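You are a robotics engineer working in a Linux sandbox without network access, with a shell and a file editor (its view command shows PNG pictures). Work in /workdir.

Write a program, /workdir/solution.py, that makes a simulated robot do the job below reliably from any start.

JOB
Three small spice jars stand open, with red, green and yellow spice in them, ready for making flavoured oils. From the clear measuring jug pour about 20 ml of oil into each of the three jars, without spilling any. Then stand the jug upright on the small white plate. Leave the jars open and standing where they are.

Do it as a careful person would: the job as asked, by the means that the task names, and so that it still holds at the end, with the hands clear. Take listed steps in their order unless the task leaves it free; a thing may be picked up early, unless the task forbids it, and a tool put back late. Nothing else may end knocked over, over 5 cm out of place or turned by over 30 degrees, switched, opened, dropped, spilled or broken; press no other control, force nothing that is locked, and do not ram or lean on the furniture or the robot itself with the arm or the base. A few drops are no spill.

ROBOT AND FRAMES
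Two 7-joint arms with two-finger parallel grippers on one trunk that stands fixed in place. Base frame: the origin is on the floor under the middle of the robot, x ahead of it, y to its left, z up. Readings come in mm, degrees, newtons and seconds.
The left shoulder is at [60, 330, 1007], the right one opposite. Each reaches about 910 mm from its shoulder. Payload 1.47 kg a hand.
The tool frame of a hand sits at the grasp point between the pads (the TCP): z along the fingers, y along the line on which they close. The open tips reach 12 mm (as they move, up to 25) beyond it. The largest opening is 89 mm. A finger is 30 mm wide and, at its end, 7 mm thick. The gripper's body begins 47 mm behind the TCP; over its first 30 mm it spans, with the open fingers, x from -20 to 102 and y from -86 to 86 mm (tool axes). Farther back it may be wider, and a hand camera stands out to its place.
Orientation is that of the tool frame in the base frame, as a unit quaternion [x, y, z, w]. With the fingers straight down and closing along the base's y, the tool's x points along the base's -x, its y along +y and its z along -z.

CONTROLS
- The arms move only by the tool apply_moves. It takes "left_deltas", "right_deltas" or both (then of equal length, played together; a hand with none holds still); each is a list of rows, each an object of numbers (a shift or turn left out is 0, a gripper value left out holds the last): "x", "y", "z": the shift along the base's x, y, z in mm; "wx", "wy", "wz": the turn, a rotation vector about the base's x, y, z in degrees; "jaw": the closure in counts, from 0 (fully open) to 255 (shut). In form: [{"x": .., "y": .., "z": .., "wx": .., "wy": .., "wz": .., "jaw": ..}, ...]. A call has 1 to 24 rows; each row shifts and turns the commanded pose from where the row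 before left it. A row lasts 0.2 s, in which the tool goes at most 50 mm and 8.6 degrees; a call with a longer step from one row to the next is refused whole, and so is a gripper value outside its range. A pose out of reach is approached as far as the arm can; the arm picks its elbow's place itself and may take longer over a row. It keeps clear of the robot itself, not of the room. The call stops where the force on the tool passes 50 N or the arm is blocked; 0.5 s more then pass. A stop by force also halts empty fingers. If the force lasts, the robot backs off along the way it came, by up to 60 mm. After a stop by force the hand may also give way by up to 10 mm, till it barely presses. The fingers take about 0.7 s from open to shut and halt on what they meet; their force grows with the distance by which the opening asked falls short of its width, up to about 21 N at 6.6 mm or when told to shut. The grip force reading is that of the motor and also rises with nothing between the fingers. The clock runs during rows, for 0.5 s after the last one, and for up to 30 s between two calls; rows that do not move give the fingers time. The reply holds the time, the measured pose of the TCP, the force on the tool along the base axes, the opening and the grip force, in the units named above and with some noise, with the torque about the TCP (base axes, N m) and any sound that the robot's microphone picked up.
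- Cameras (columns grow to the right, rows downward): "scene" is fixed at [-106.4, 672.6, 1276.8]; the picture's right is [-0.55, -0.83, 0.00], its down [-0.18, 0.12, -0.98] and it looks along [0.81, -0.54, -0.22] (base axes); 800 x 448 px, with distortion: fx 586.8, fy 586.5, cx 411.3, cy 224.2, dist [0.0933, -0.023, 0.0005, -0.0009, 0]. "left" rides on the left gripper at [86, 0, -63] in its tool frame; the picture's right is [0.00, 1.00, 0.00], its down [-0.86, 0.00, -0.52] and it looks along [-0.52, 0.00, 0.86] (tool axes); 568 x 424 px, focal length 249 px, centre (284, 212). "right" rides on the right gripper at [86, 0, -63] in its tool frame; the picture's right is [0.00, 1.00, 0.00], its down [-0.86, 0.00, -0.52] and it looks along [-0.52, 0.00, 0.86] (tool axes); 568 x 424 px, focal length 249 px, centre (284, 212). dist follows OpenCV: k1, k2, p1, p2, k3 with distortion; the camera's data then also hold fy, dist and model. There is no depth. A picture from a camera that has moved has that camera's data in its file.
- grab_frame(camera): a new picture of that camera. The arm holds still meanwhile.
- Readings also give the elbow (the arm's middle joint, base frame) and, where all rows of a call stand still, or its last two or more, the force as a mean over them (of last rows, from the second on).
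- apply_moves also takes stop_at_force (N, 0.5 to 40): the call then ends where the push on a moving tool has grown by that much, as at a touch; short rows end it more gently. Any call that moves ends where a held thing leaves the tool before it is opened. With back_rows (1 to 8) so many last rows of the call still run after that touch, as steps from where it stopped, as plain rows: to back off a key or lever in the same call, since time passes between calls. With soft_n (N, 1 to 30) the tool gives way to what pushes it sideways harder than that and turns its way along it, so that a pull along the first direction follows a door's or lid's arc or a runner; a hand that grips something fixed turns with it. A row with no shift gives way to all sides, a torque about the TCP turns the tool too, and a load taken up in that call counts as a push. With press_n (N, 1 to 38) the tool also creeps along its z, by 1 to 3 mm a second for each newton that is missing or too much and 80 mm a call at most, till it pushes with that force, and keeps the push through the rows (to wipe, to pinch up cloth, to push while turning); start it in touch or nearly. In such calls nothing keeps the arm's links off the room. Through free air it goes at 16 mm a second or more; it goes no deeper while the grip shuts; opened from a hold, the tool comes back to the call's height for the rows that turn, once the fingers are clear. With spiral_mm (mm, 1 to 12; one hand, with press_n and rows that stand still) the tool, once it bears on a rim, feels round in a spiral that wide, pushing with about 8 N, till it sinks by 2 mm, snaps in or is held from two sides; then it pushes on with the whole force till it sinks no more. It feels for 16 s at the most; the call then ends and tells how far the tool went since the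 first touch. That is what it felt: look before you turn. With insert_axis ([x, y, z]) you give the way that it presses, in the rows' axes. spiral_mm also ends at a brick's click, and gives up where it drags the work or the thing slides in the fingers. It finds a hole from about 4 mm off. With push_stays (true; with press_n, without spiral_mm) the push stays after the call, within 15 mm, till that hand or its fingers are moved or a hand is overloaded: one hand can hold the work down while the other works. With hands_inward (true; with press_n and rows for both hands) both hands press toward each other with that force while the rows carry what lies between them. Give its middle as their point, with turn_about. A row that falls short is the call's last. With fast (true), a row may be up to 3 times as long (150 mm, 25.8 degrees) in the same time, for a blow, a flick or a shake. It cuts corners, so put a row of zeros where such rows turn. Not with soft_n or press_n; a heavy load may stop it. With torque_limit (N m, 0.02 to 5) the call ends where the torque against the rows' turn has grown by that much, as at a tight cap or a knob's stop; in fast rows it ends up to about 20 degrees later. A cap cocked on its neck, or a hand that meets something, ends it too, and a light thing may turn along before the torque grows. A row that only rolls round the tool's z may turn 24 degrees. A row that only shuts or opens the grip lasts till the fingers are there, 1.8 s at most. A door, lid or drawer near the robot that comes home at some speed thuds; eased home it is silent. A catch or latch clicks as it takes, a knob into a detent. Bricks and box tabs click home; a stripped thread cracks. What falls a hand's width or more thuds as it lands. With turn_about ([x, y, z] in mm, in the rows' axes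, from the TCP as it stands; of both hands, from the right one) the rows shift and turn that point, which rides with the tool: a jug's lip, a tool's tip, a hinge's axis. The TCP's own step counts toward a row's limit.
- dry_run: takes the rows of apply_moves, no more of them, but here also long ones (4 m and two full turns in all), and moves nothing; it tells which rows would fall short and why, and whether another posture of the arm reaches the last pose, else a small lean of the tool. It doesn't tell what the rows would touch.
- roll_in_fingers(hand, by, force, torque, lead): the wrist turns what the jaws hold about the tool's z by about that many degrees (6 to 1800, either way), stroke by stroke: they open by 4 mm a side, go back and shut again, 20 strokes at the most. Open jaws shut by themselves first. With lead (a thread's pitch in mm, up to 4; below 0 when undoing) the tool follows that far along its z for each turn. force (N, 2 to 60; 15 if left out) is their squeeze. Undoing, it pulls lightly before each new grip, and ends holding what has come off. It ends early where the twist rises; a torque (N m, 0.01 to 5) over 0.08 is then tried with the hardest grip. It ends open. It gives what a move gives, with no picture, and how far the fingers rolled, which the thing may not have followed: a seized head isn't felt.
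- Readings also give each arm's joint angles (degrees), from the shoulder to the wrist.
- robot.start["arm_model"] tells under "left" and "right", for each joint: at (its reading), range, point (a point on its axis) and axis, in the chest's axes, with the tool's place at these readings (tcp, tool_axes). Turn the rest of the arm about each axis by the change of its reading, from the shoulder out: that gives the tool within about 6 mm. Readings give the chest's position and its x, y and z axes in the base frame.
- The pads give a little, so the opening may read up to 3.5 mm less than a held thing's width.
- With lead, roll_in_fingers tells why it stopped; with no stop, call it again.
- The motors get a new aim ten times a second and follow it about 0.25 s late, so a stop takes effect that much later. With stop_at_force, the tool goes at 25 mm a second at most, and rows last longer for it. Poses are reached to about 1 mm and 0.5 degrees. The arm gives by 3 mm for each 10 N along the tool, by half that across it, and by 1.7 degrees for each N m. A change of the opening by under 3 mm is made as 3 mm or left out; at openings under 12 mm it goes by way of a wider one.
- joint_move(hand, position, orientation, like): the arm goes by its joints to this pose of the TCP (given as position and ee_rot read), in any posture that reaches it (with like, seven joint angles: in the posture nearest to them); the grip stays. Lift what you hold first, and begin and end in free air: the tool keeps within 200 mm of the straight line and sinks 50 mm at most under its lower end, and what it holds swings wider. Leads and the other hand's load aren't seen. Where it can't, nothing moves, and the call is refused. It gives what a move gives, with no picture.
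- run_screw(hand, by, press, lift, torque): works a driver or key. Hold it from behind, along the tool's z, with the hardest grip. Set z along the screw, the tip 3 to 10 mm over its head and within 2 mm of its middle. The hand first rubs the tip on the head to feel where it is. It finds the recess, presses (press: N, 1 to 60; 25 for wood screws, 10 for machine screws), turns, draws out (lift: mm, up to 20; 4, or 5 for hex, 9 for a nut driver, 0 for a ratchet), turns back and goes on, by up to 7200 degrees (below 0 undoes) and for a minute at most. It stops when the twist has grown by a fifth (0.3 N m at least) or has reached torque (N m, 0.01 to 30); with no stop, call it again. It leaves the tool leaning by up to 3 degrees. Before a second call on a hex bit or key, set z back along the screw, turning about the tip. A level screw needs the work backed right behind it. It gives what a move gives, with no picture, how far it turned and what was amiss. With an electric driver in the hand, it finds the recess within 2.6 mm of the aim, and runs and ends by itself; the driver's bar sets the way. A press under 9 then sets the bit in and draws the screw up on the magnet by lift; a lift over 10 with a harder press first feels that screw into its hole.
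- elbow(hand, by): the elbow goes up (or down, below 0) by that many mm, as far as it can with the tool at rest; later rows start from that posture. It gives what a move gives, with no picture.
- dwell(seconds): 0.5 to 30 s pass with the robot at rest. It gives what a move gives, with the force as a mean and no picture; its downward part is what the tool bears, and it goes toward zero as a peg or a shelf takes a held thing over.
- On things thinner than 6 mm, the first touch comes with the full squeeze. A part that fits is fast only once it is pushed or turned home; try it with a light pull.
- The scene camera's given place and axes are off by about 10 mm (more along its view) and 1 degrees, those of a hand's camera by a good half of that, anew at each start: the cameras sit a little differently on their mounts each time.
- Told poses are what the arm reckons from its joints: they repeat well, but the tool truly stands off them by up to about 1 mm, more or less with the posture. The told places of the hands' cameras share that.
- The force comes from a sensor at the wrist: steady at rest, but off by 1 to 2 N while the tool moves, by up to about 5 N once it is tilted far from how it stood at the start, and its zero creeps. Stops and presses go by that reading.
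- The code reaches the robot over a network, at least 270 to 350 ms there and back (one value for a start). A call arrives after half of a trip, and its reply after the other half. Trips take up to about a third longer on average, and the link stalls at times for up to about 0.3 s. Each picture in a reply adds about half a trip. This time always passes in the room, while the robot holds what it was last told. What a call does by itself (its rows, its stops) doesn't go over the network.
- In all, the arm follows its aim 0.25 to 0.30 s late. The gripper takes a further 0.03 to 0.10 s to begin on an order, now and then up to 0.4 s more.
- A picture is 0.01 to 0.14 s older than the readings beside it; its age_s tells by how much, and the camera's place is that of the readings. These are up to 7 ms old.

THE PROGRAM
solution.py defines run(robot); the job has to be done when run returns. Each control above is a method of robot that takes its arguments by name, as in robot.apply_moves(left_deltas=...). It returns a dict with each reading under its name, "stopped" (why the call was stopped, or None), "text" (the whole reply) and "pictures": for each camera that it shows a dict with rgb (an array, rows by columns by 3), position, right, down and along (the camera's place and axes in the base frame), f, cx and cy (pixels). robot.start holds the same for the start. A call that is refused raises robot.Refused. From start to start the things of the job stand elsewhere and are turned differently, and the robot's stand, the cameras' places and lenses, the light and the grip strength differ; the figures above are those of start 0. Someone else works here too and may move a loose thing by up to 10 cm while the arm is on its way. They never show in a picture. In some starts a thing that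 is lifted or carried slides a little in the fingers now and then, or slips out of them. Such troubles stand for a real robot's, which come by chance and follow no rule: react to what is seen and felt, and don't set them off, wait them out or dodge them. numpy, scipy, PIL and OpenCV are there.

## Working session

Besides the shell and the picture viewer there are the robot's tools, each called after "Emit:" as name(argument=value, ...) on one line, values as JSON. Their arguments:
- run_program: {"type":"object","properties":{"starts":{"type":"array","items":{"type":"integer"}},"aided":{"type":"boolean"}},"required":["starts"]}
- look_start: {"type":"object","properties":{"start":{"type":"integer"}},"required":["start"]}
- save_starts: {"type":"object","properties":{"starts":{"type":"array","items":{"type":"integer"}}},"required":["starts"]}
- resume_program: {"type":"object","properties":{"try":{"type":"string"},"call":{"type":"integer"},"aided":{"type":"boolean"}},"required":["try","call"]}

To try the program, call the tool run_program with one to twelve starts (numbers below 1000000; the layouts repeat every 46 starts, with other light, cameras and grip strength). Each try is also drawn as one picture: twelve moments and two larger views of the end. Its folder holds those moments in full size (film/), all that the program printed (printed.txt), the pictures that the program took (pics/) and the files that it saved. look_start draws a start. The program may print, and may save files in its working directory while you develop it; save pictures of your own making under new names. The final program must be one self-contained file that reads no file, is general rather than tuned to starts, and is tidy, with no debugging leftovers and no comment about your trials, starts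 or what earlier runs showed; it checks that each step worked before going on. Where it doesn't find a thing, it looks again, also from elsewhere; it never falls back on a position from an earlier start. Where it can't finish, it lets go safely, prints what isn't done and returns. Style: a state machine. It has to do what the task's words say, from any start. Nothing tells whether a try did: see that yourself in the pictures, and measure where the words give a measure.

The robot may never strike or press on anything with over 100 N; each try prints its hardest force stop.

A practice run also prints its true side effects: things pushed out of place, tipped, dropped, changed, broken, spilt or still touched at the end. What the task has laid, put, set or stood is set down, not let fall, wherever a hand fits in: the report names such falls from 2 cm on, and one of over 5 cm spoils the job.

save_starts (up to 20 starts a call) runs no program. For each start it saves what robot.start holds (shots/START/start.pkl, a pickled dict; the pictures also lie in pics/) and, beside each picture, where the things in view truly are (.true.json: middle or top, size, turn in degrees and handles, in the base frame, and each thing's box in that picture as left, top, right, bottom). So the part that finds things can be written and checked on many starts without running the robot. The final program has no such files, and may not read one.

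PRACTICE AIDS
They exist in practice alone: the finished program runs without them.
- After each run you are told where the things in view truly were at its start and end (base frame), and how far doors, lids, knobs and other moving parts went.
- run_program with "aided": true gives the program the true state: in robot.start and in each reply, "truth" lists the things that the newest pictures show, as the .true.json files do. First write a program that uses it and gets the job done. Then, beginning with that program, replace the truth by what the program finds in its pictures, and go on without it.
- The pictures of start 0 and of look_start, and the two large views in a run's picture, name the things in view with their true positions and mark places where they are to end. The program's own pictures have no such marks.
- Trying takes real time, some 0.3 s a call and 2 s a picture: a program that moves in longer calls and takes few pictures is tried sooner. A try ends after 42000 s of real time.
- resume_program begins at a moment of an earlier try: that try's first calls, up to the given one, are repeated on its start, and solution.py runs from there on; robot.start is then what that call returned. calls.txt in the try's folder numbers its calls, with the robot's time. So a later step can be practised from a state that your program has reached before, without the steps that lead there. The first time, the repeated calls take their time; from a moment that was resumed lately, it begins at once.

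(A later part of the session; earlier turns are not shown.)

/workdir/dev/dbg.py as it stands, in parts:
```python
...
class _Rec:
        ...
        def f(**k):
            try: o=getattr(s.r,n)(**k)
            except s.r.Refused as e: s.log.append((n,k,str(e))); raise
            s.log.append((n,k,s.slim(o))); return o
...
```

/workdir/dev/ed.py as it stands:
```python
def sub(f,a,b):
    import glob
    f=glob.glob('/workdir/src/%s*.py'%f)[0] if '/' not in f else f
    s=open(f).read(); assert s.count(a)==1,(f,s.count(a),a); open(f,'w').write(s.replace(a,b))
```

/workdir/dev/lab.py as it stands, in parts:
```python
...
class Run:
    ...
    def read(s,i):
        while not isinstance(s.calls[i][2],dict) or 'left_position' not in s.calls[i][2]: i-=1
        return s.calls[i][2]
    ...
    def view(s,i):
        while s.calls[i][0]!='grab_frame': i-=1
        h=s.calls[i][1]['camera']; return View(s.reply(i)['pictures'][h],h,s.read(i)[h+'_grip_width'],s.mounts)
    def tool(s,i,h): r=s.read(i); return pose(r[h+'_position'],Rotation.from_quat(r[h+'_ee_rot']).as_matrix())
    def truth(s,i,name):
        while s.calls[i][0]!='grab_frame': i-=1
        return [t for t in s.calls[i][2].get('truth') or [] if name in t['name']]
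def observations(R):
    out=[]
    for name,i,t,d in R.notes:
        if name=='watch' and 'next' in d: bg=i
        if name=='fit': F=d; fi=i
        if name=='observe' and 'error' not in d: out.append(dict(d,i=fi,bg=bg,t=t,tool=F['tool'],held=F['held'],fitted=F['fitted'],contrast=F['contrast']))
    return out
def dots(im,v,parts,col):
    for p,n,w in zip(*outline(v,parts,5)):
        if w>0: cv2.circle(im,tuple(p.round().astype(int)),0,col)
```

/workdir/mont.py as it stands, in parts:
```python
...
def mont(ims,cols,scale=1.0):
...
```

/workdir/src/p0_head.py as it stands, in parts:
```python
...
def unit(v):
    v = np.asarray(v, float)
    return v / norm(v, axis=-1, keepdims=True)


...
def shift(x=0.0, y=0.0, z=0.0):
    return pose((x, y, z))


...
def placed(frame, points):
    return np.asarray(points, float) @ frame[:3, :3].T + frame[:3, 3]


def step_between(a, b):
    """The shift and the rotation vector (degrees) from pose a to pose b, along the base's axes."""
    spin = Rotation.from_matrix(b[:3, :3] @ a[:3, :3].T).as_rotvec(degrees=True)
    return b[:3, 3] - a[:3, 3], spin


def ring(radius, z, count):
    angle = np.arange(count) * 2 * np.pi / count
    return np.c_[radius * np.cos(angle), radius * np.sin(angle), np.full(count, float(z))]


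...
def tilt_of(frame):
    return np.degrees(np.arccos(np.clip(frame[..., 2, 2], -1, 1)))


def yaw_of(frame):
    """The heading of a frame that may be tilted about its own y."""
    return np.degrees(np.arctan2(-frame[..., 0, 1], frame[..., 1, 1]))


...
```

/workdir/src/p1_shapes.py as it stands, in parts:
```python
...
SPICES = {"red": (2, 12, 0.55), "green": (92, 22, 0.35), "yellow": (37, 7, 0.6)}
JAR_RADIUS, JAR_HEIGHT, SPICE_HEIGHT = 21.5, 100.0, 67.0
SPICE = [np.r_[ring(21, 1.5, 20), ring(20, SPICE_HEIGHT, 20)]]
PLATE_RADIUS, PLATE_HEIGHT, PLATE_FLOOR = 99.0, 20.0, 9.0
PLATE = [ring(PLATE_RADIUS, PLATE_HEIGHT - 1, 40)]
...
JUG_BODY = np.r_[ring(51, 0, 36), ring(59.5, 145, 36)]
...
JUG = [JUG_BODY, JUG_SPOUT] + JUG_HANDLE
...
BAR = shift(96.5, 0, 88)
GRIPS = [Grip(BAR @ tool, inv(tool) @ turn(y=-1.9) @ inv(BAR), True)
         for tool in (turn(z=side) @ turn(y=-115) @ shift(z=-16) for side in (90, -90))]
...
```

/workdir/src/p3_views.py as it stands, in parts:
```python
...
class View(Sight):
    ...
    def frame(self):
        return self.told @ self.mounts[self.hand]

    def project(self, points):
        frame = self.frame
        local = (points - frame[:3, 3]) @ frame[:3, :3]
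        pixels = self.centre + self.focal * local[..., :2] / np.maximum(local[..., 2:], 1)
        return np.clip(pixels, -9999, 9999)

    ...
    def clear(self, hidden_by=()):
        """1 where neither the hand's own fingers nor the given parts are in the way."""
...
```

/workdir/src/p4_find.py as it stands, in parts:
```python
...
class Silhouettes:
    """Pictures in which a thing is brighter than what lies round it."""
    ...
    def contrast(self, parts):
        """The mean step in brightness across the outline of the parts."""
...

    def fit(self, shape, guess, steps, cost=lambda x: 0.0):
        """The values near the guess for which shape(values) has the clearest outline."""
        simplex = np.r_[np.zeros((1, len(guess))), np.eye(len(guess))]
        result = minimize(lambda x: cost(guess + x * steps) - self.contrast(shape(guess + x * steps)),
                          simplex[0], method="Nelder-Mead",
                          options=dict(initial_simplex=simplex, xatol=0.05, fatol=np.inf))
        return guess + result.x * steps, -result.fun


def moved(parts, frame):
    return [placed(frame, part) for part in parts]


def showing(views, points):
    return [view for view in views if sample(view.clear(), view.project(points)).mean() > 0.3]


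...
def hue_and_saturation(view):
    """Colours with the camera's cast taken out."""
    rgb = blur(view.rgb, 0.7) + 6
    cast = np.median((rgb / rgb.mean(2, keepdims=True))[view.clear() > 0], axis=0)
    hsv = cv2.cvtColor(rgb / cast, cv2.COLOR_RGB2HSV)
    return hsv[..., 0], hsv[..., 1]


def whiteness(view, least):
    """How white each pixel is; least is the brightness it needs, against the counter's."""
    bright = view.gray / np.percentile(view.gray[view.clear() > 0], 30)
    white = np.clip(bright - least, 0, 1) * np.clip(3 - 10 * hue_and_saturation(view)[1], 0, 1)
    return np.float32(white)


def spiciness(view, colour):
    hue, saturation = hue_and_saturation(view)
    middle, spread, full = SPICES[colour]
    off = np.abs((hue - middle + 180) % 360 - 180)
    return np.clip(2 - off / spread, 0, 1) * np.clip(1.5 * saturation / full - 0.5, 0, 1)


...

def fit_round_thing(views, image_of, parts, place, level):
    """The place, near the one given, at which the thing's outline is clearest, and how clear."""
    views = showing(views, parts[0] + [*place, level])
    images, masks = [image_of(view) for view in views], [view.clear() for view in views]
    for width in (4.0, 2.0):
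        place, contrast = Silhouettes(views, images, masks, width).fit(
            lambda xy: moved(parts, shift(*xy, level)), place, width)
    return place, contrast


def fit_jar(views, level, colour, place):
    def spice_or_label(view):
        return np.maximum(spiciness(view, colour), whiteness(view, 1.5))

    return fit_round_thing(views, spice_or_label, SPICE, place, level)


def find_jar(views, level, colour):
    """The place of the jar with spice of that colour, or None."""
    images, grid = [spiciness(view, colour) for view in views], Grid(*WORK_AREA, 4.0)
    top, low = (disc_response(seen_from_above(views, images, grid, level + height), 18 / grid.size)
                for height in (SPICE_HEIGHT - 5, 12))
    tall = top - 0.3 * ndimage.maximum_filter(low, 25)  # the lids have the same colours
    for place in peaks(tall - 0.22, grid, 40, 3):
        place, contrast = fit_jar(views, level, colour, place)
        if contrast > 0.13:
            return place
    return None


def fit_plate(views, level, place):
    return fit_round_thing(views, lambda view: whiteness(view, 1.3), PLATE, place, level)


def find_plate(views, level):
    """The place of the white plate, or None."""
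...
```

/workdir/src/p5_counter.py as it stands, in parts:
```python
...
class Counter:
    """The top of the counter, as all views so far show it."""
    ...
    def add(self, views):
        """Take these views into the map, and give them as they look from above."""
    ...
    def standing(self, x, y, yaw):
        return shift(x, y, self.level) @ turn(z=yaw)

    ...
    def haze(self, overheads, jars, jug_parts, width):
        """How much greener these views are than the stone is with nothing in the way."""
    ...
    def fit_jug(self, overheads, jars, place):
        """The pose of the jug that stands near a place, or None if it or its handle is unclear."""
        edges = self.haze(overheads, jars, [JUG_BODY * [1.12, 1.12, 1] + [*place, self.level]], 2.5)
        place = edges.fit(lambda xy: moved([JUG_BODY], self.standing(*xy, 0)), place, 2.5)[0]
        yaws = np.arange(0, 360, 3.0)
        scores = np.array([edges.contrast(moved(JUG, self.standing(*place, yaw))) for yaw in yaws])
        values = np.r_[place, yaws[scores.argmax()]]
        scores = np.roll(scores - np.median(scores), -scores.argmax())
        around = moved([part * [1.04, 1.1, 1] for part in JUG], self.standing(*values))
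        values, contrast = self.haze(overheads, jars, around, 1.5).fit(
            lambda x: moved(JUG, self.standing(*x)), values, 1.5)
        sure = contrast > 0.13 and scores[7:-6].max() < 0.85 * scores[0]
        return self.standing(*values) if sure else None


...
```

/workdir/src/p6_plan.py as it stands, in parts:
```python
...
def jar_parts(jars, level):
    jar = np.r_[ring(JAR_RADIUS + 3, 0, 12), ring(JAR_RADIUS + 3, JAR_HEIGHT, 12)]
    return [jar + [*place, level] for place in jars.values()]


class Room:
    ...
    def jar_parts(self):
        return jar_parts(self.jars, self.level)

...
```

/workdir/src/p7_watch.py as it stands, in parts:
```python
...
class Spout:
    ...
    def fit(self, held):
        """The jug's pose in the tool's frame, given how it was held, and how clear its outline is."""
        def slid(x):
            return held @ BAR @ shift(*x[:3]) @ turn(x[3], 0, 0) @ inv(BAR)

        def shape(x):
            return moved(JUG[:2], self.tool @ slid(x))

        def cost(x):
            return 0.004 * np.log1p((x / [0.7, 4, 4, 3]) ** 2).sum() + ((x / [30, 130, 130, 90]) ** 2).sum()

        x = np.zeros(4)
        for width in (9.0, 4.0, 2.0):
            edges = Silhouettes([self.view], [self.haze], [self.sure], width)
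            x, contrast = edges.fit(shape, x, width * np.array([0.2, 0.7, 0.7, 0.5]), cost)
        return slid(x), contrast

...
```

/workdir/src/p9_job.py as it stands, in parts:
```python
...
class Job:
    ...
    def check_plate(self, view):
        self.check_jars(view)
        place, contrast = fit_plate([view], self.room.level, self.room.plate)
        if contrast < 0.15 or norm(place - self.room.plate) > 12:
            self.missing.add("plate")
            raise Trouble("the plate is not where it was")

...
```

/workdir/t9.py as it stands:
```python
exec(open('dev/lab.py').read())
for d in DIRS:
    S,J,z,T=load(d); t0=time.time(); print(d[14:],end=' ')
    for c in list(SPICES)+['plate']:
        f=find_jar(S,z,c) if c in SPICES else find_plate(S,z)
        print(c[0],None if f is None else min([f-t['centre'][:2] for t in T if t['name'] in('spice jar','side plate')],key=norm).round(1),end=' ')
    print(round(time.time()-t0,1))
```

View /workdir/runs/021_start13/film.png

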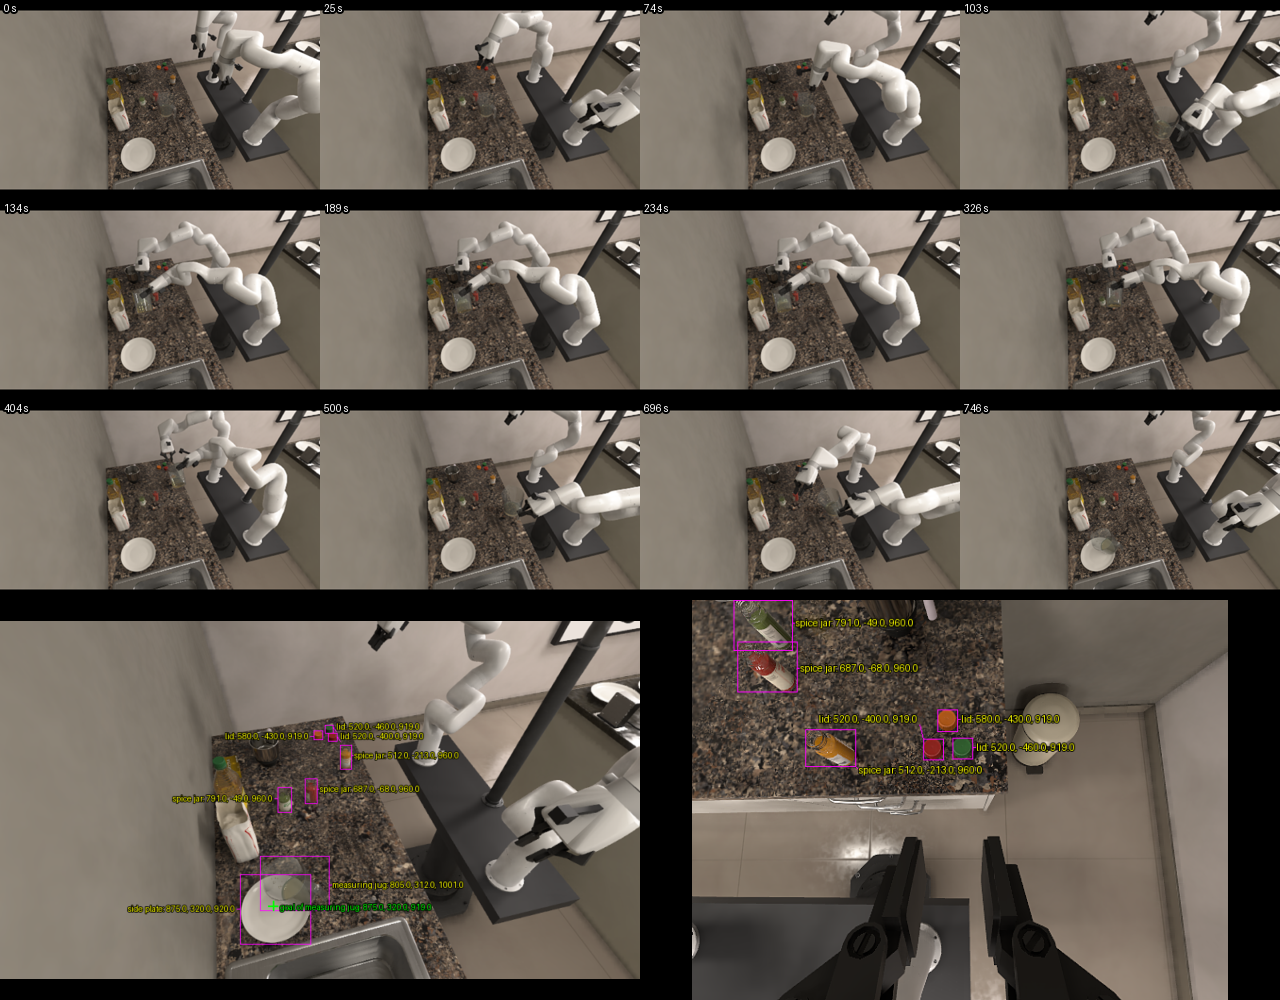

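```bash
cd /workdir && cat > inhand.py <<'EOF'
exec(open('dev/lab.py').read())
for a in sys.argv[1:]:
    R=Run(a); print(a); h=None; ev={}
    for name,i,t,d in R.notes:
        if 'next' in d: ev[i]=(d['holder'],d['grip'])
    last=None; tl=-99
    for i,c in enumerate(R.calls):
        if i in ev: h,g=ev[i]
        T=[t for t in (c[2].get('truth') or []) if 'jug' in t['name']] if isinstance(c[2],dict) else []
        if h and T and R.read(i)[h+'_grip_width']<20:
            t=T[0]; J=R.tool(i,h)@GRIPS[g].held; p=placed(inv(J),t['centre'])-[16,0,72.5]; r=R.read(i)
            p=np.r_[p,t.get('tilt',0)-tilt_of(J)]
            if last is None or np.abs(p-last).max()>1.8 or r['time']-tl>100: print('  %d t%.0f'%(i,r['time']),p.round(1),'at %.0f'%tilt_of(J),r[h+'_finger_force'],end=';'); last=p; tl=r['time']
    print(); last=None
    for o in observations(R):
        g=[v for k,v in ev.items() if k<o['i']][-1][1]; D=inv(BAR)@inv(GRIPS[g].held)@o['fitted']@BAR; p=np.r_[D[:3,3],step_between(np.eye(4),D)[1][0]]
        if last is None or np.abs(p-last).max()>2: print('  fit t%.0f'%o['t'],p.round(1),end=';'); last=p
    print()
EOF
python3 inhand.py 021_start13 021_start7 021_start1 021_start11
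```

```text
021_start13
  46 t99 [ 0.8  0.5 -0.2  0.5] at 2 28.2;  122 t199 [1.4 1.5 0.4 0.7] at 66 28.2;  193 t300 [0.8 2.3 0.8 0.3] at 68 27.8;  247 t381 [ 0.7  1.4 -1.1  0.2] at 20 27.6;  320 t481 [ 0.4  2.3 -9.2  2.6] at 1 27.8;  321 t481 [  0.3   2.4 -10.2   4.6] at 1 27.8;  347 t554 [ -0.1   1.3 -11.3  10.1] at 1 27.6;  363 t598 [  0.2   0.2 -12.6  13.8] at 1 27.6;  379 t643 [  0.    1.3 -13.8  19. ] at 1 28.1;  395 t686 [  0.2  -0.5 -14.5  21.9] at 1 28.3;  402 t706 [  0.4  -3.7 -16.8  22.8] at 1 28.1;  403 t706 [  1.1  -4.4 -18.8  22.8] at 1 28.1;  404 t707 [  1.   -4.2 -16.9  22.9] at 1 28.0;  405 t710 [  -3.2 -103.4 -150.5   12.2] at 2 22.8;
  fit t129 [-0.2  1.6  0.8  0.3];  fit t390 [ 0.1  0.4 -3.6  1.3];  fit t397 [-0.   2.1 -1.5  2.1];
021_start7
  46 t94 [ 0.2  1.3 -1.   0.7] at 1 28.3;  114 t196 [ 0.5  1.6 -1.4  0.4] at 1 27.6;  186 t298 [ 0.4  1.4 -0.9  0.6] at 0 27.9;  262 t398 [-0.   1.2 -1.   0.3] at 74 27.7;  273 t424 [ 0.2  1.3 -3.2  0.5] at 1 28.3;  274 t425 [-0.4  0.7 -0.6  0.2] at 1 27.6;  309 t516 [-0.3  1.  -2.7  0.7] at 0 28.2;  337 t592 [-0.6  1.4 -0.8  0.7] at 0 27.5;  372 t694 [-0.4  1.1 -1.   0.5] at 0 28.0;  404 t795 [ 0.1  1.3 -1.8  0.9] at 0 27.5;  408 t806 [-0.5  1.7 -3.6  0.2] at 1 27.9;  409 t808 [ 0.3  1.5 -1.4  0.1] at 1 27.6;
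  fit t122 [-0.1  2.   0.8 -0.4];  fit t354 [-0.2 -0.1 -0.6 -1.6];
021_start1
  46 t98 [ 0.4  0.4 -0.6  0.4] at 2 27.8;  54 t116 [-1.   0.8 -3.   0.9] at 0 27.7;  55 t118 [ 0.4  0.9 -0.3  0.5] at 19 28.0;  142 t221 [-0.2  0.1 -1.2  0.4] at 70 28.3;  207 t321 [ 0.2  0.7 -0.5  0.2] at 69 28.0;  280 t423 [-0.2  0.6 -0.7 -0.2] at 70 28.5;  352 t525 [-0.4  0.4 -0.4 -0.7] at 1 27.3;  395 t627 [ 0.2 -0.3 -0.7  0.5] at 0 27.8;  435 t728 [-0.3  0.2 -0.9  0.6] at 0 28.6;  482 t832 [ 0.3  0.4 -1.2  0.5] at 1 28.2;
  fit t128 [-0.1  1.8  0.1 -0.2];
021_start11
  46 t100 [-0.5 -0.5  0.3  0.7] at 1 28.1;  103 t201 [ 0.5 -0.6  0.   0.8] at 0 28.2;  163 t302 [ 0.6 -0.3  0.9  0.6] at 0 28.2;  242 t402 [ 0.5 -0.4  0.4  0.3] at 71 27.9;  298 t505 [ 0.6 -1.  -0.2  0.8] at 0 27.5;
  fit t312 [-0.3  0.5  2.4  0.1];  fit t325 [-0.1  0.   0.1  0.3];
```

```bash
cd /workdir; cat > t20.py <<'EOF'
exec(open('dev/lab.py').read())
out=[]
for a,k in(('021_start7',[0]),('021_start1',[0]),('021_start13',[0,4,8,-1])):
    R=Run(a); I=[n[1] for n in R.notes if n[0]=='check_plate']
    for j in k:
        i=I[j]; v=R.view(i); d=[n[3] for n in R.notes if n[1]<=i and 'next' in n[3]][-1]; im=v.rgb[...,::-1].copy()
        for p in moved(JUG[2:],R.tool(i,v.hand)@GRIPS[d['grip']].held): dots(im,v,[p],(0,255,0))
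        for p in v.project(placed(R.tool(i,v.hand)@GRIPS[d['grip']].held,np.r_[ring(59.5,145,90),ring(51,0,60)])): cv2.circle(im,tuple(p.round().astype(int)),0,(0,255,0))
        p,c=fit_plate([v],d['level'],d['plate']); print(i,p-d['plate'],c); dots(im,v,moved(PLATE,shift(*d['plate'],d['level'])),(0,0,255))
        out.append(im)
cv2.imwrite('v/a.png',mont(out,3))
EOF
python3 t20.py
```

```text
273 [-0.10031414  1.41398048] 0.03181801563424372
353 [-2.32960796 -0.23869896] 0.012665628766230973
321 [-1.50195312 -0.59277344] 0.07267469844689703
357 [-0.86462402 -1.18438721] 0.06425970356250249
389 [-0.83618164  0.56530762] 0.04773800178978756
403 [-1.0090332  -0.33752441] 0.0388805534273406
```

View /workdir/v/a.png

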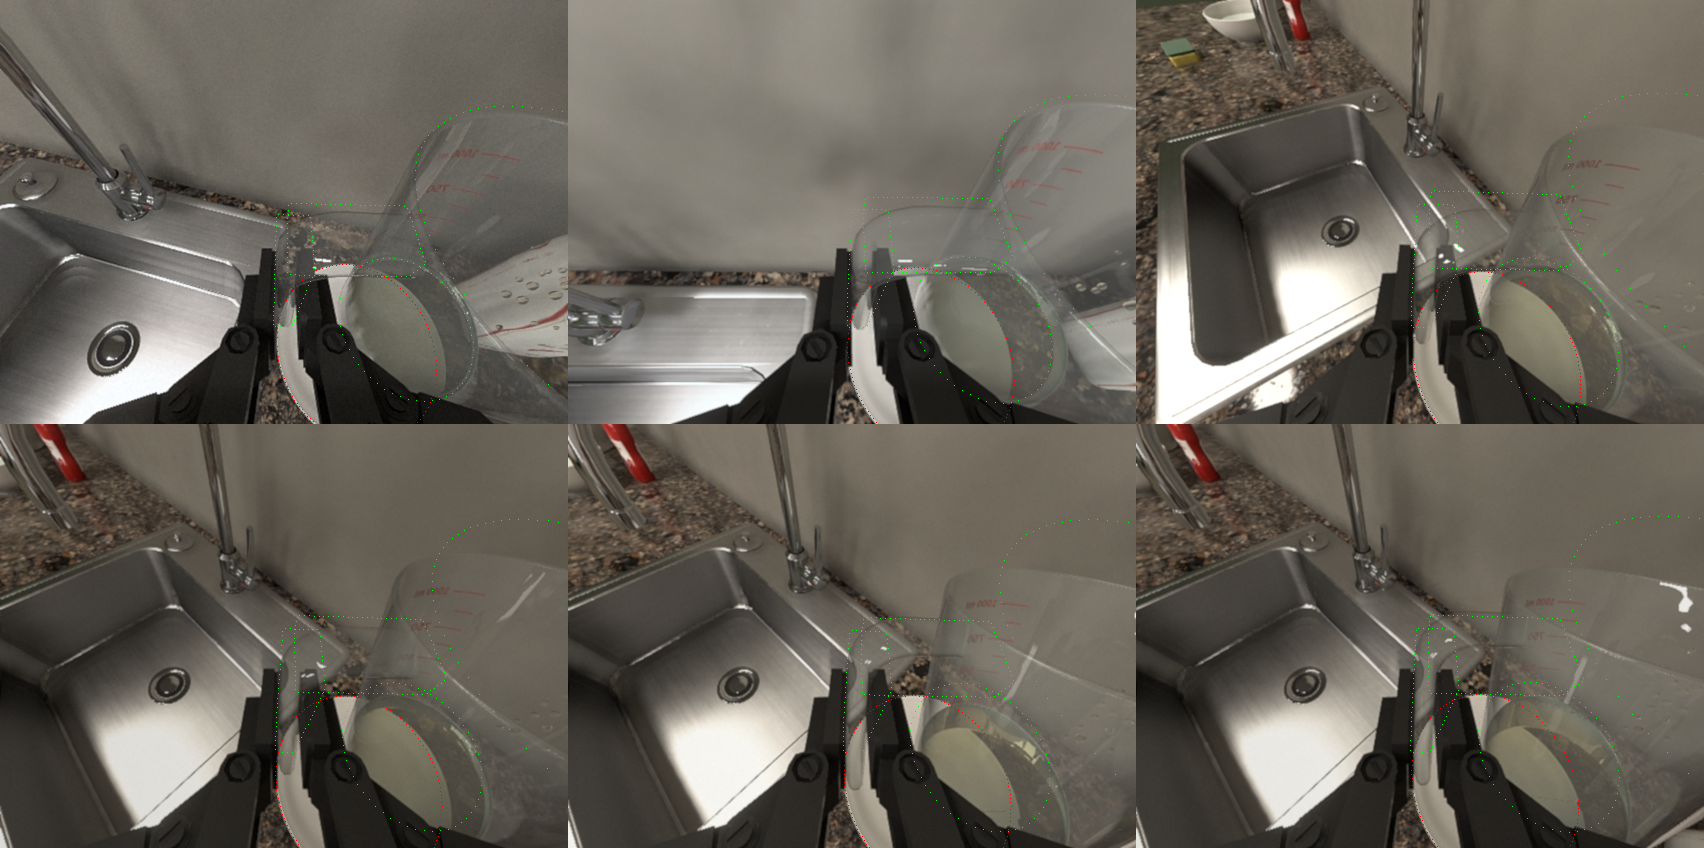

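```bash
cd /workdir; cat > t20.py <<'EOF'
exec(open('dev/lab.py').read())
out=[]
R=Run('021_start11'); I=[n[1] for n in R.notes if n[0] in('watch','pour') and 'error' in n[3]]
for i in [I[0],I[5],I[-3],I[-2]]:
    v=R.view(i); d=[n[3] for n in R.notes if n[1]<=i and 'next' in n[3]][-1]; im=v.rgb[...,::-1].copy(); j=d['jars']['red']
    p,c=fit_jar([v],d['level'],'red',j); print(i,j,p-j,c,d['level'],v.frame[:3,3].round()); f=cv2.cvtColor(np.uint8(255*np.maximum(spiciness(v,'red'),whiteness(v,1.5))),8)
    for m in(im,f): dots(m,v,moved(SPICE,shift(*j,d['level'])),(0,255,0)); dots(m,v,moved(SPICE,shift(*p,d['level'])),(255,0,255))
    out.append(np.vstack([im[70:290,174:394],f[70:290,174:394]]))
cv2.imwrite('v/a.png',mont(out,4,2))
EOF
python3 t20.py
```

```text
48 [468.95928955 195.39025879] [-18.08916423  15.57103092] 0.16887800963804583 909.1844651615128 [ 545.   61. 1234.]
104 [467.29577637 195.06536865] [-16.8802948   15.58377075] 0.18422791610747816 909.1844651615128 [ 544.   61. 1234.]
266 [469.29724312 191.49002457] [-5.15803528 -2.83395386] 0.09206680333557728 909.1844651615128 [ 523.   88. 1173.]
284 [465.32234192 189.87024689] [1.6237793  6.09472656] 0.13699578620485642 909.1844651615128 [ 523.   88. 1174.]
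```

View /workdir/v/a.png

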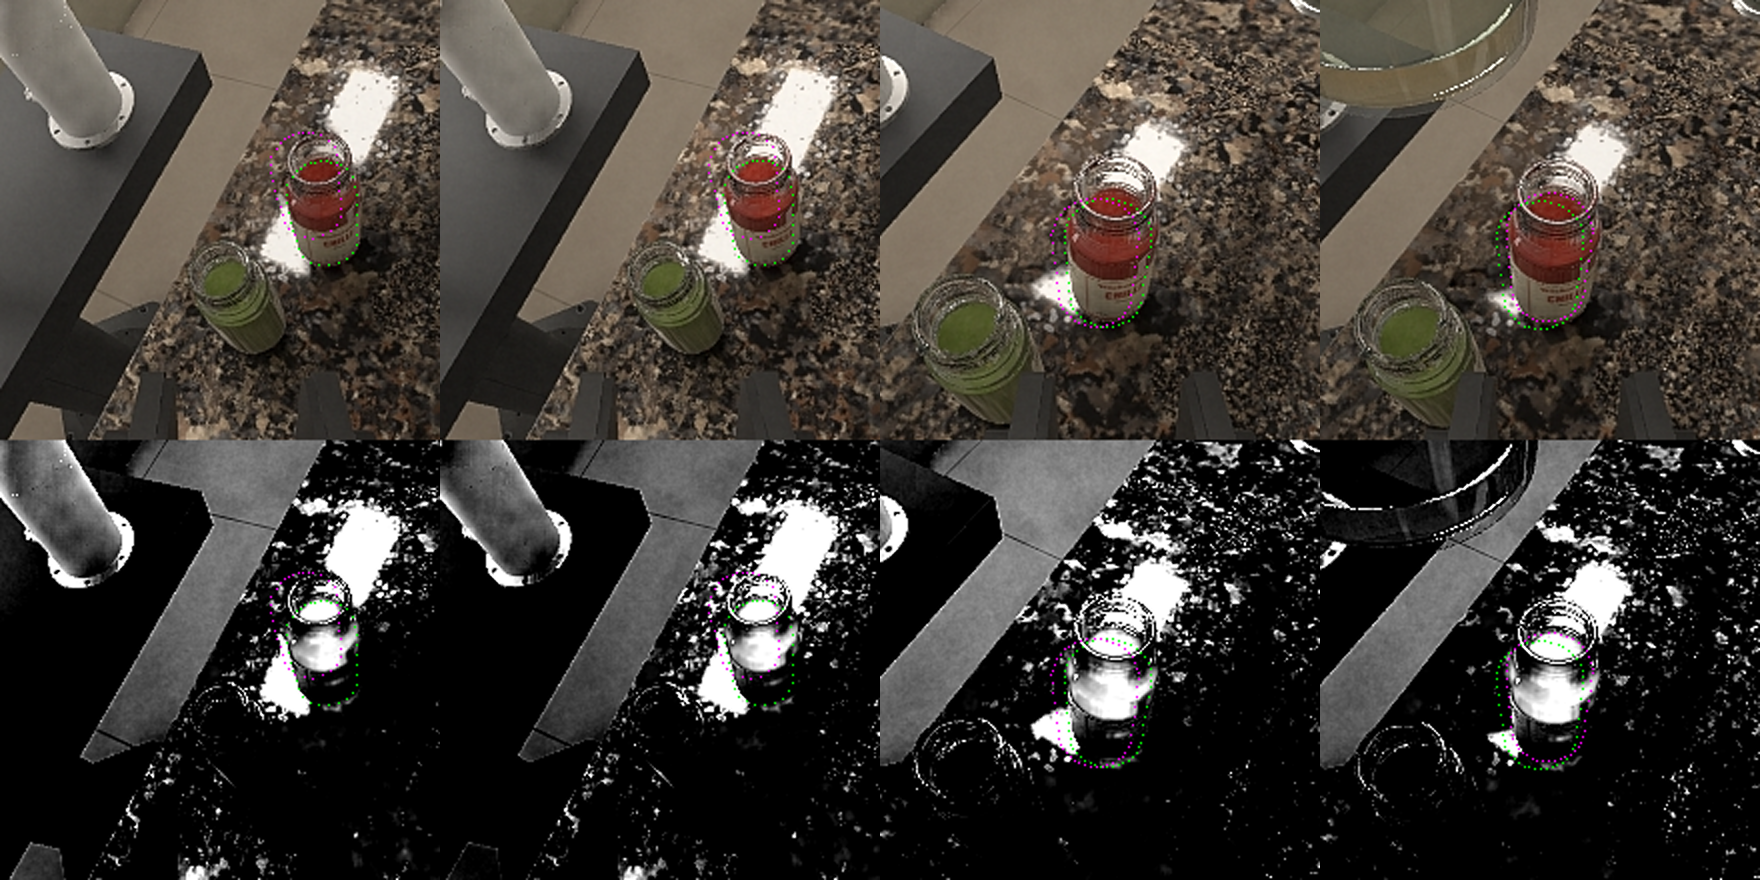

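```bash
cd /workdir && cat > t21.py <<'EOF'
exec(open('dev/lab.py').read())
def fit2(views,level,colour,place,zb=48,zt=68,r=20.5,feat=spiciness):
    A=[np.r_[ring(r,1.5,20),ring(r-.5,zt,20)]]; B=[np.r_[ring(r,zb,20),ring(r-.5,zt,20)]]
    views=showing(views,A[0]+[*place,level]); ims=[feat(v,colour) for v in views]; ms=[v.clear() for v in views]
    for w in(4.,2.):
        E=Silhouettes(views,ims,ms,w)
        place,c=E.fit(lambda xy:moved(A,shift(*xy,level)),place,w,lambda xy:-E.contrast(moved(B,shift(*xy,level))))
    return place,c/2
def soft(view,colour):
    hue,sat=hue_and_saturation(view); m,s,f=SPICES[colour]; off=np.abs((hue-m+180)%360-180)
    return np.clip(2-off/s,0,1)*np.clip(2.2*sat/f-.7,0,1)
out=[]
for a in('021_start11','021_start7','021_start1','021_start13'):
    R=Run(a); TJ=np.unique([t['centre'][:2] for i in R.files for t in R.truth(i,'spice jar')],axis=0); seen=[]
    for name,i,t,e in R.notes:
        if 'next' in e and name!='watch': d=e
        if name!='watch': continue
        v=R.view(i); col=d['todo'][0]; tj=TJ[norm(TJ-d['jars'][col],axis=1).argmin()]
        if any(norm(v.frame[:3,3]-s)<5 for s in seen): continue
        seen.append(v.frame[:3,3]); u=unit(tj-v.frame[:2,3]); M=np.array([u,[-u[1],u[0]]]); S=[R.view(k) for k in R.files if k<=R.notes[0][1]]
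        f=lambda r:'%s %.2f'%((M@(r[0]-tj)).round(1),r[1])
        print(a[4:],col[0],'old',f(fit_jar([v],d['level'],col,tj+2.)),'new',f(fit2([v],d['level'],col,tj+2.)),'soft',f(fit2([v],d['level'],col,tj+2.,feat=soft)),'| survey old',f(fit_jar(S,d['level'],col,tj+2.)),'new',f(fit2(S,d['level'],col,tj+2.)))
        c=v.project(np.r_[tj,965][None])[0].astype(int); im=cv2.resize(v.rgb[...,::-1],None,fx=2,fy=2)
        for z,r in((910,21),(958,21),(978,20),(1010,17)):
            for p in v.project(ring(r,z,24)+[*tj,0]): cv2.circle(im,tuple((2*p+.5).round().astype(int)),0,(255,255,0))
        out.append(im[2*c[1]-130:2*c[1]+110,2*c[0]-110:2*c[0]+110])
cv2.imwrite('v/a.png',mont(out,6))
EOF
python3 t21.py
```

```text
start11 g old [-0.1  2.4] 0.22 new [-1.3  0.7] 0.28 soft [-0.9  1.1] 0.35 | survey old [2.3 2.2] 0.19 new [0.1 3.6] 0.16
start11 g old [-0.6  3.7] 0.23 new [-1.6  1.8] 0.26 soft [-1.1  1.8] 0.33 | survey old [2.3 2.2] 0.19 new [0.1 3.6] 0.16
start11 r old [25.2  6.2] 0.20 new [1.6 1.4] 0.28 soft [1.7 1.2] 0.34 | survey old [0.6 1.4] 0.13 new [2.9 0.3] 0.20
start7 y old [1.4 1.2] 0.49 new [-0.8  0.9] 0.34 soft [-0.3  0.4] 0.39 | survey old [0.4 0.7] 0.49 new [ 0.3 -0.4] 0.36
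start7 g old [-1.7 -1.2] 0.30 new [-1.9  5.2] 0.19 soft [-1.7  0.1] 0.23 | survey old [0.3 2. ] 0.32 new [-2.3  2.9] 0.20
start7 r old [1.6 0.3] 0.39 new [ 1.3 -0.5] 0.34 soft [ 1.5 -0.5] 0.40 | survey old [1.3 2.2] 0.20 new [0.8 0.9] 0.21
start1 y old [1.9 4.1] 0.40 new [1.3 2.5] 0.43 soft [1.3 2.5] 0.46 | survey old [-0.6  1.3] 0.34 new [-1.7  0.5] 0.28
start1 r old [1.8 3.1] 0.38 new [2.1 1.9] 0.33 soft [2.3 1.9] 0.39 | survey old [1.1 1.9] 0.30 new [1.4 1. ] 0.25
start1 g old [-0.2 -1.9] 0.16 new [-1.  1.] 0.21 soft [-0.3  1.3] 0.26 | survey old [2.  1.3] 0.18 new [0.3 2. ] 0.19
start13 g old [-2.4  1. ] 0.24 new [-3.  2.] 0.19 soft [-2.8  1.2] 0.23 | survey old [-0.4  2.7] 0.29 new [-3.  3.] 0.18
start13 r old [2.2 2.2] 0.31 new [2.  1.2] 0.30 soft [2.2 1.2] 0.35 | survey old [-0.   1.5] 0.31 new [0.9 1.4] 0.26
start13 y old [1.7 1.4] 0.43 new [1.2 0.3] 0.40 soft [1.3 0.1] 0.42 | survey old [-0.2  1.5] 0.32 new [-1.2  0.7] 0.30
```

View /workdir/v/a.png

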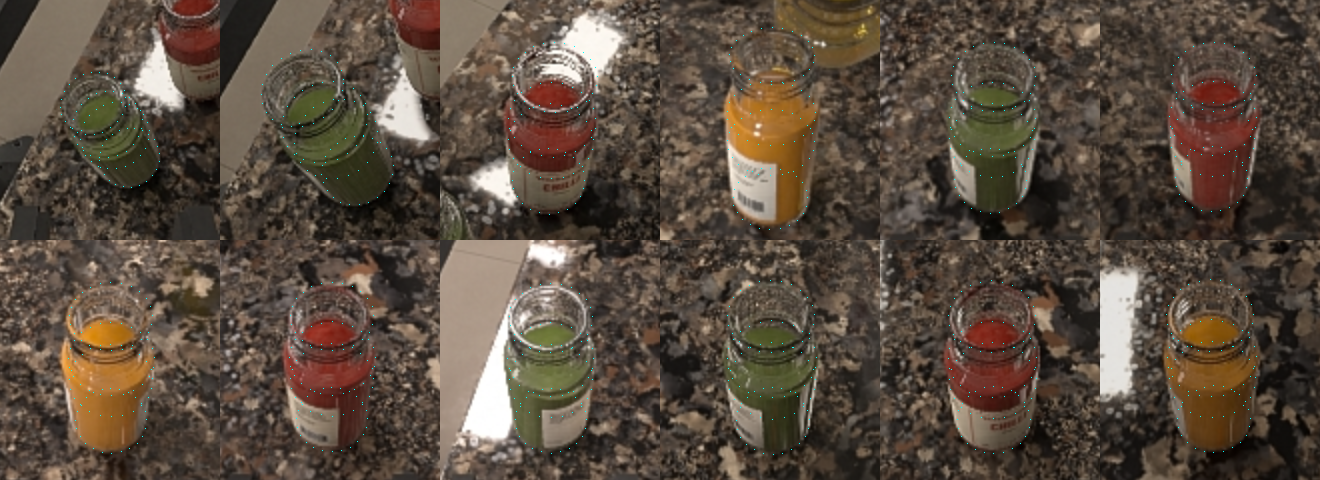

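```bash
cd /workdir && python3 - <<'EOF'
exec(open('dev/ed.py').read())
s=open('src/p4_find.py').read()
a=s.index('    def fit(self, shape'); b=s.index('def moved')
s=s[:a]+'''
def climb(score, guess, steps):
    """The values near the guess at which the score is highest, and that score."""
    simplex = np.r_[np.zeros((1, len(guess))), np.eye(len(guess))]
    result = minimize(lambda x: -score(guess + x * steps), simplex[0], method="Nelder-Mead",
                      options=dict(initial_simplex=simplex, xatol=0.05, fatol=np.inf))
    return guess + result.x * steps, -result.fun


'''+s[b:]
a=s.index('def fit_round_thing'); b=s.index('def find_jar')
s=s[:a]+'''def fit_round_thing(views, image_of, shapes, place, level):
    """The place, near the one given, at which the shapes' outlines are clearest, and how clear."""
    def contrast(xy):
        return np.mean([edges.contrast([shape + [*xy, level]]) for shape in shapes])

    views = showing(views, shapes[0] + [*place, level])
    images, masks = [image_of(view) for view in views], [view.clear() for view in views]
    for width in (4.0, 2.0):
        edges = Silhouettes(views, images, masks, width)
        place, clearness = climb(contrast, place, width)
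    return place, clearness


def fit_jar(views, level, colour, place):
    return fit_round_thing(views, lambda view: spiciness(view, colour), SPICE, place, level)


'''+s[b:]
s=s.replace('1.5 * saturation / full - 0.5','2.2 * saturation / full - 0.7')
s=s.replace('''def whiteness(view, least):
    """How white each pixel is; least is the brightness it needs, against the counter's."""''','''def whiteness(view):
    """How white each pixel is, against the counter."""''').replace('bright - least','bright - 1.3').replace('lambda view: whiteness(view, 1.3)','whiteness').replace('whiteness(view, 1.3)','whiteness(view)')
s=s.replace('''def fit_plate(views, level, place):
    return fit_round_thing(views, whiteness, PLATE, place, level)


''','').replace('fit_plate(views, level, place)','fit_round_thing(views, whiteness, PLATE, place, level)')
open('src/p4_find.py','w').write(s)
sub('p1','SPICE = [np.r_[ring(21, 1.5, 20), ring(20, SPICE_HEIGHT, 20)]]','# The whole spice, and the part of it over the label.\nSPICE = [np.r_[ring(20.5, bottom, 20), ring(20, SPICE_HEIGHT, 20)] for bottom in (1.5, 48)]')
sub('p1','100.0, 67.0','100.0, 68.0')
sub('p5','edges.fit(lambda xy: moved([JUG_BODY], self.standing(*xy, 0)), place, 2.5)[0]','climb(lambda xy: edges.contrast([JUG_BODY + [*xy, self.level]]), place, 2.5)[0]')
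sub('p5','''        values, contrast = self.haze(overheads, jars, around, 1.5).fit(
            lambda x: moved(JUG, self.standing(*x)), values, 1.5)
''','''        edges = self.haze(overheads, jars, around, 1.5)
        values, contrast = climb(lambda x: edges.contrast(moved(JUG, self.standing(*x))), values, 1.5)
''')
sub('p7','''        def shape(x):
            return moved(JUG[:2], self.tool @ slid(x))

        def cost(x):
            return 0.004 * np.log1p((x / [0.7, 4, 4, 3]) ** 2).sum() + ((x / [30, 130, 130, 90]) ** 2).sum()
''','''        def score(x):
            doubt = 0.003 * np.log1p((x / [0.7, 4, 4, 3]) ** 2) + (x / [30, 160, 160, 110]) ** 2
            return edges.contrast(moved(JUG[:2], self.tool @ slid(x))) - doubt.sum()
''')
sub('p7','edges.fit(shape, x, width * np.array([0.2, 0.7, 0.7, 0.5]), cost)','climb(score, x, width * np.array([0.2, 0.7, 0.7, 0.5]))')
sub('p9','''        place, contrast = fit_plate([view], self.room.level, self.room.plate)
        if contrast < 0.15 or''','''        place, contrast = fit_round_thing([view], lambda view: np.log(view.gray + 20), PLATE,
                                          self.room.plate, self.room.level)
        if contrast < 0.03 or''')
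EOF
cat > t22.py <<'EOF'
exec(open('dev/lab.py').read())
out=[]
for a in('021_start11','021_start7','021_start1','021_start13'):
    R=Run(a); N=[n for n in R.notes if n[0]=='shows_jug'][:2]; d=R.notes[1][3]; z=d['level']; jars=jar_parts(d['jars'],z)
    C=Counter([R.view(k) for k in R.files if k<=R.notes[1][1]],z)
    for _,i,t,e in N:
        v=R.view(i); o=C.add([v]); jug=e['jug']; r=[]
        for off in((0,0),(8,0),(0,-8),(-20,0),(0,20),(40,40)):
            j=shift(*off)@jug; E=C.haze(o,jars,moved([p*[1.04,1.1,1] for p in JUG],j),2.5); x0=np.r_[j[:2,3],yaw_of(j)]
            x,c=climb(lambda x:E.contrast(moved(JUG,C.standing(*x))),x0,2.); r.append('%.3f>%.3f %s'%(E.contrast(moved(JUG,j)),c,(x-x0).round().astype(int)))
        print(a[4:],' | '.join(r)); C.overheads.pop()
        im=cv2.cvtColor(np.uint8(np.clip(70+2500*(v.tint-np.median(v.tint)),0,255)),8); dots(im,v,moved(JUG,jug),(0,0,255)); out.append(im)
    for n in [n for n in R.notes if n[0]=='check_plate'][:1]:
        for off in((0,0),(30,0),(-30,0),(0,30),(0,-30),(60,60)):
            p,c=fit_round_thing([R.view(n[1])],lambda view:np.log(view.gray+20),PLATE,d['plate']+off,z); print('plate',(p-d['plate']-off).round(),round(c,3),end=' ')
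        print()
cv2.imwrite('v/a.png',mont(out,4,.7))
EOF
python3 t22.py; python3 t9.py | tail -14
```

```text
start11 0.177>0.178 [0 0 1] | 0.107>0.180 [-8  0  1] | 0.052>0.169 [0 8 1] | 0.048>0.073 [-3  6  2] | 0.023>0.031 [ 5  1 -2] | 0.008>0.031 [-11  -2  14]
start11 0.127>0.146 [ 4 -2 -4] | 0.089>0.147 [-5 -1 -3] | 0.028>0.143 [ 3  6 -3] | -0.009>0.047 [  6 -10  -3] | -0.017>0.068 [ 22 -20   0] | 0.022>0.060 [ 2 -4  6]
start7 0.202>0.205 [-1  0  0] | 0.079>0.202 [-9  0 -1] | 0.073>0.200 [-1  8  0] | 0.074>0.076 [ 0 -1 -1] | 0.035>0.070 [-4 -1  2] | 0.020>0.034 [-6  4  0]
start7 0.092>0.101 [0 1 2] | 0.070>0.098 [-8  2  2] | 0.050>0.101 [0 9 2] | 0.031>0.056 [ 3 -1  3] | 0.004>0.046 [-5  5  5] | 0.009>0.044 [-18   8   7]
plate [ 3. -9.] 0.066 plate [34. 43.] 0.014 plate [0. 0.] 0.0 plate [0. 0.] 0.0 plate [ 3. 20.] 0.066 plate [-3. 11.] 0.013 
start1 0.129>0.134 [0 1 0] | 0.066>0.135 [-8  1  0] | 0.020>0.129 [0 9 0] | 0.009>0.058 [ 9 -7  8] | 0.018>0.077 [ 11  -2 -13] | 0.004>0.008 [ 4  1 -1]
start1 0.102>0.117 [-4 -1  2] | 0.023>0.115 [-12  -1   2] | 0.016>0.116 [-4  6  3] | 0.019>0.117 [15 -1  2] | -0.032>0.048 [ -5   8 -12] | -0.003>0.037 [10 -2 -1]
plate [1. 2.] 0.065 plate [-41.  -5.] 0.056 plate [0. 0.] 0.0 plate [0. 0.] 0.0 plate [-3. 30.] 0.064 plate [ 41. -66.] 0.013 
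start13 0.107>0.109 [1 0 1] | 0.089>0.103 [-7  0  1] | 0.041>0.104 [0 8 1] | -0.017>0.049 [ 3 -9 -5] | 0.014>0.046 [-3 -3  6] | 0.051>0.066 [-4  2 -2]
start13 0.105>0.119 [2 0 5] | 0.079>0.117 [-6  0  5] | 0.028>0.115 [3 8 7] | -0.005>0.117 [22  1  6] | -0.003>0.025 [-17   0 -14] | 0.017>0.038 [-5  0  5]
plate [-2.  1.] 0.095 plate [-6. 10.] 0.006 plate [0. 0.] 0.0 plate [ -2. -29.] 0.095 plate [-1. 31.] 0.094 plate [-7. 27.] 0.016 
1 r [-0.6  0.9] g [-1.8 -0.2] y [-0.7 -1.5] p [-0.1  0.7] 2.3
5 r [-1.3  0.2] g [-2.4 -1.7] y [-1.8 -1. ] p [-1.7 -1.1] 2.4
8 r [-0.3 -0.1] g [ 0.2 -0.9] y [ 0.2 -0. ] p [0.9 1.4] 2.3
11 r [-0.9  1.9] g [-1.4 -2.4] y [ 0.8 -2.2] p [ 1.5 -0.4] 2.4
13 r [-1.5  0.1] g [-2.9 -1.9] y [-0.2 -1.4] p [-0.8 -0.9] 2.1
16 r [-1.5 -0.3] g [-1.5 -1.2] y [ 0.1 -1.1] p [-0.3 -0.6] 2.0
23 r [ 0.1 -0.5] g [0.  0.6] y [ 0.6 -0.8] p [0.8 0.2] 2.2
28 r [ 1.9 -1. ] g [-2.3  1.4] y [ 1.9 -0.3] p [ 0.2 -0.3] 2.6
31 r [-0.8 -2. ] g [-1.  -1.4] y [ 1.1 -0.1] p [ 1.9 -0.4] 2.2
32 r [-0.4  1.5] g [-5.9  0.3] y [-0.1  0.1] p [-1.9  0.4] 2.1
44 r [-0.3  0.5] g [-0.7  1.6] y [ 0.1 -1.4] p [ 0.3 -0.2] 2.0
45 r [-2.  -0.9] g [-2.5 -1.7] y [-0.7 -1.4] p [-0.8 -0.4] 2.2
```

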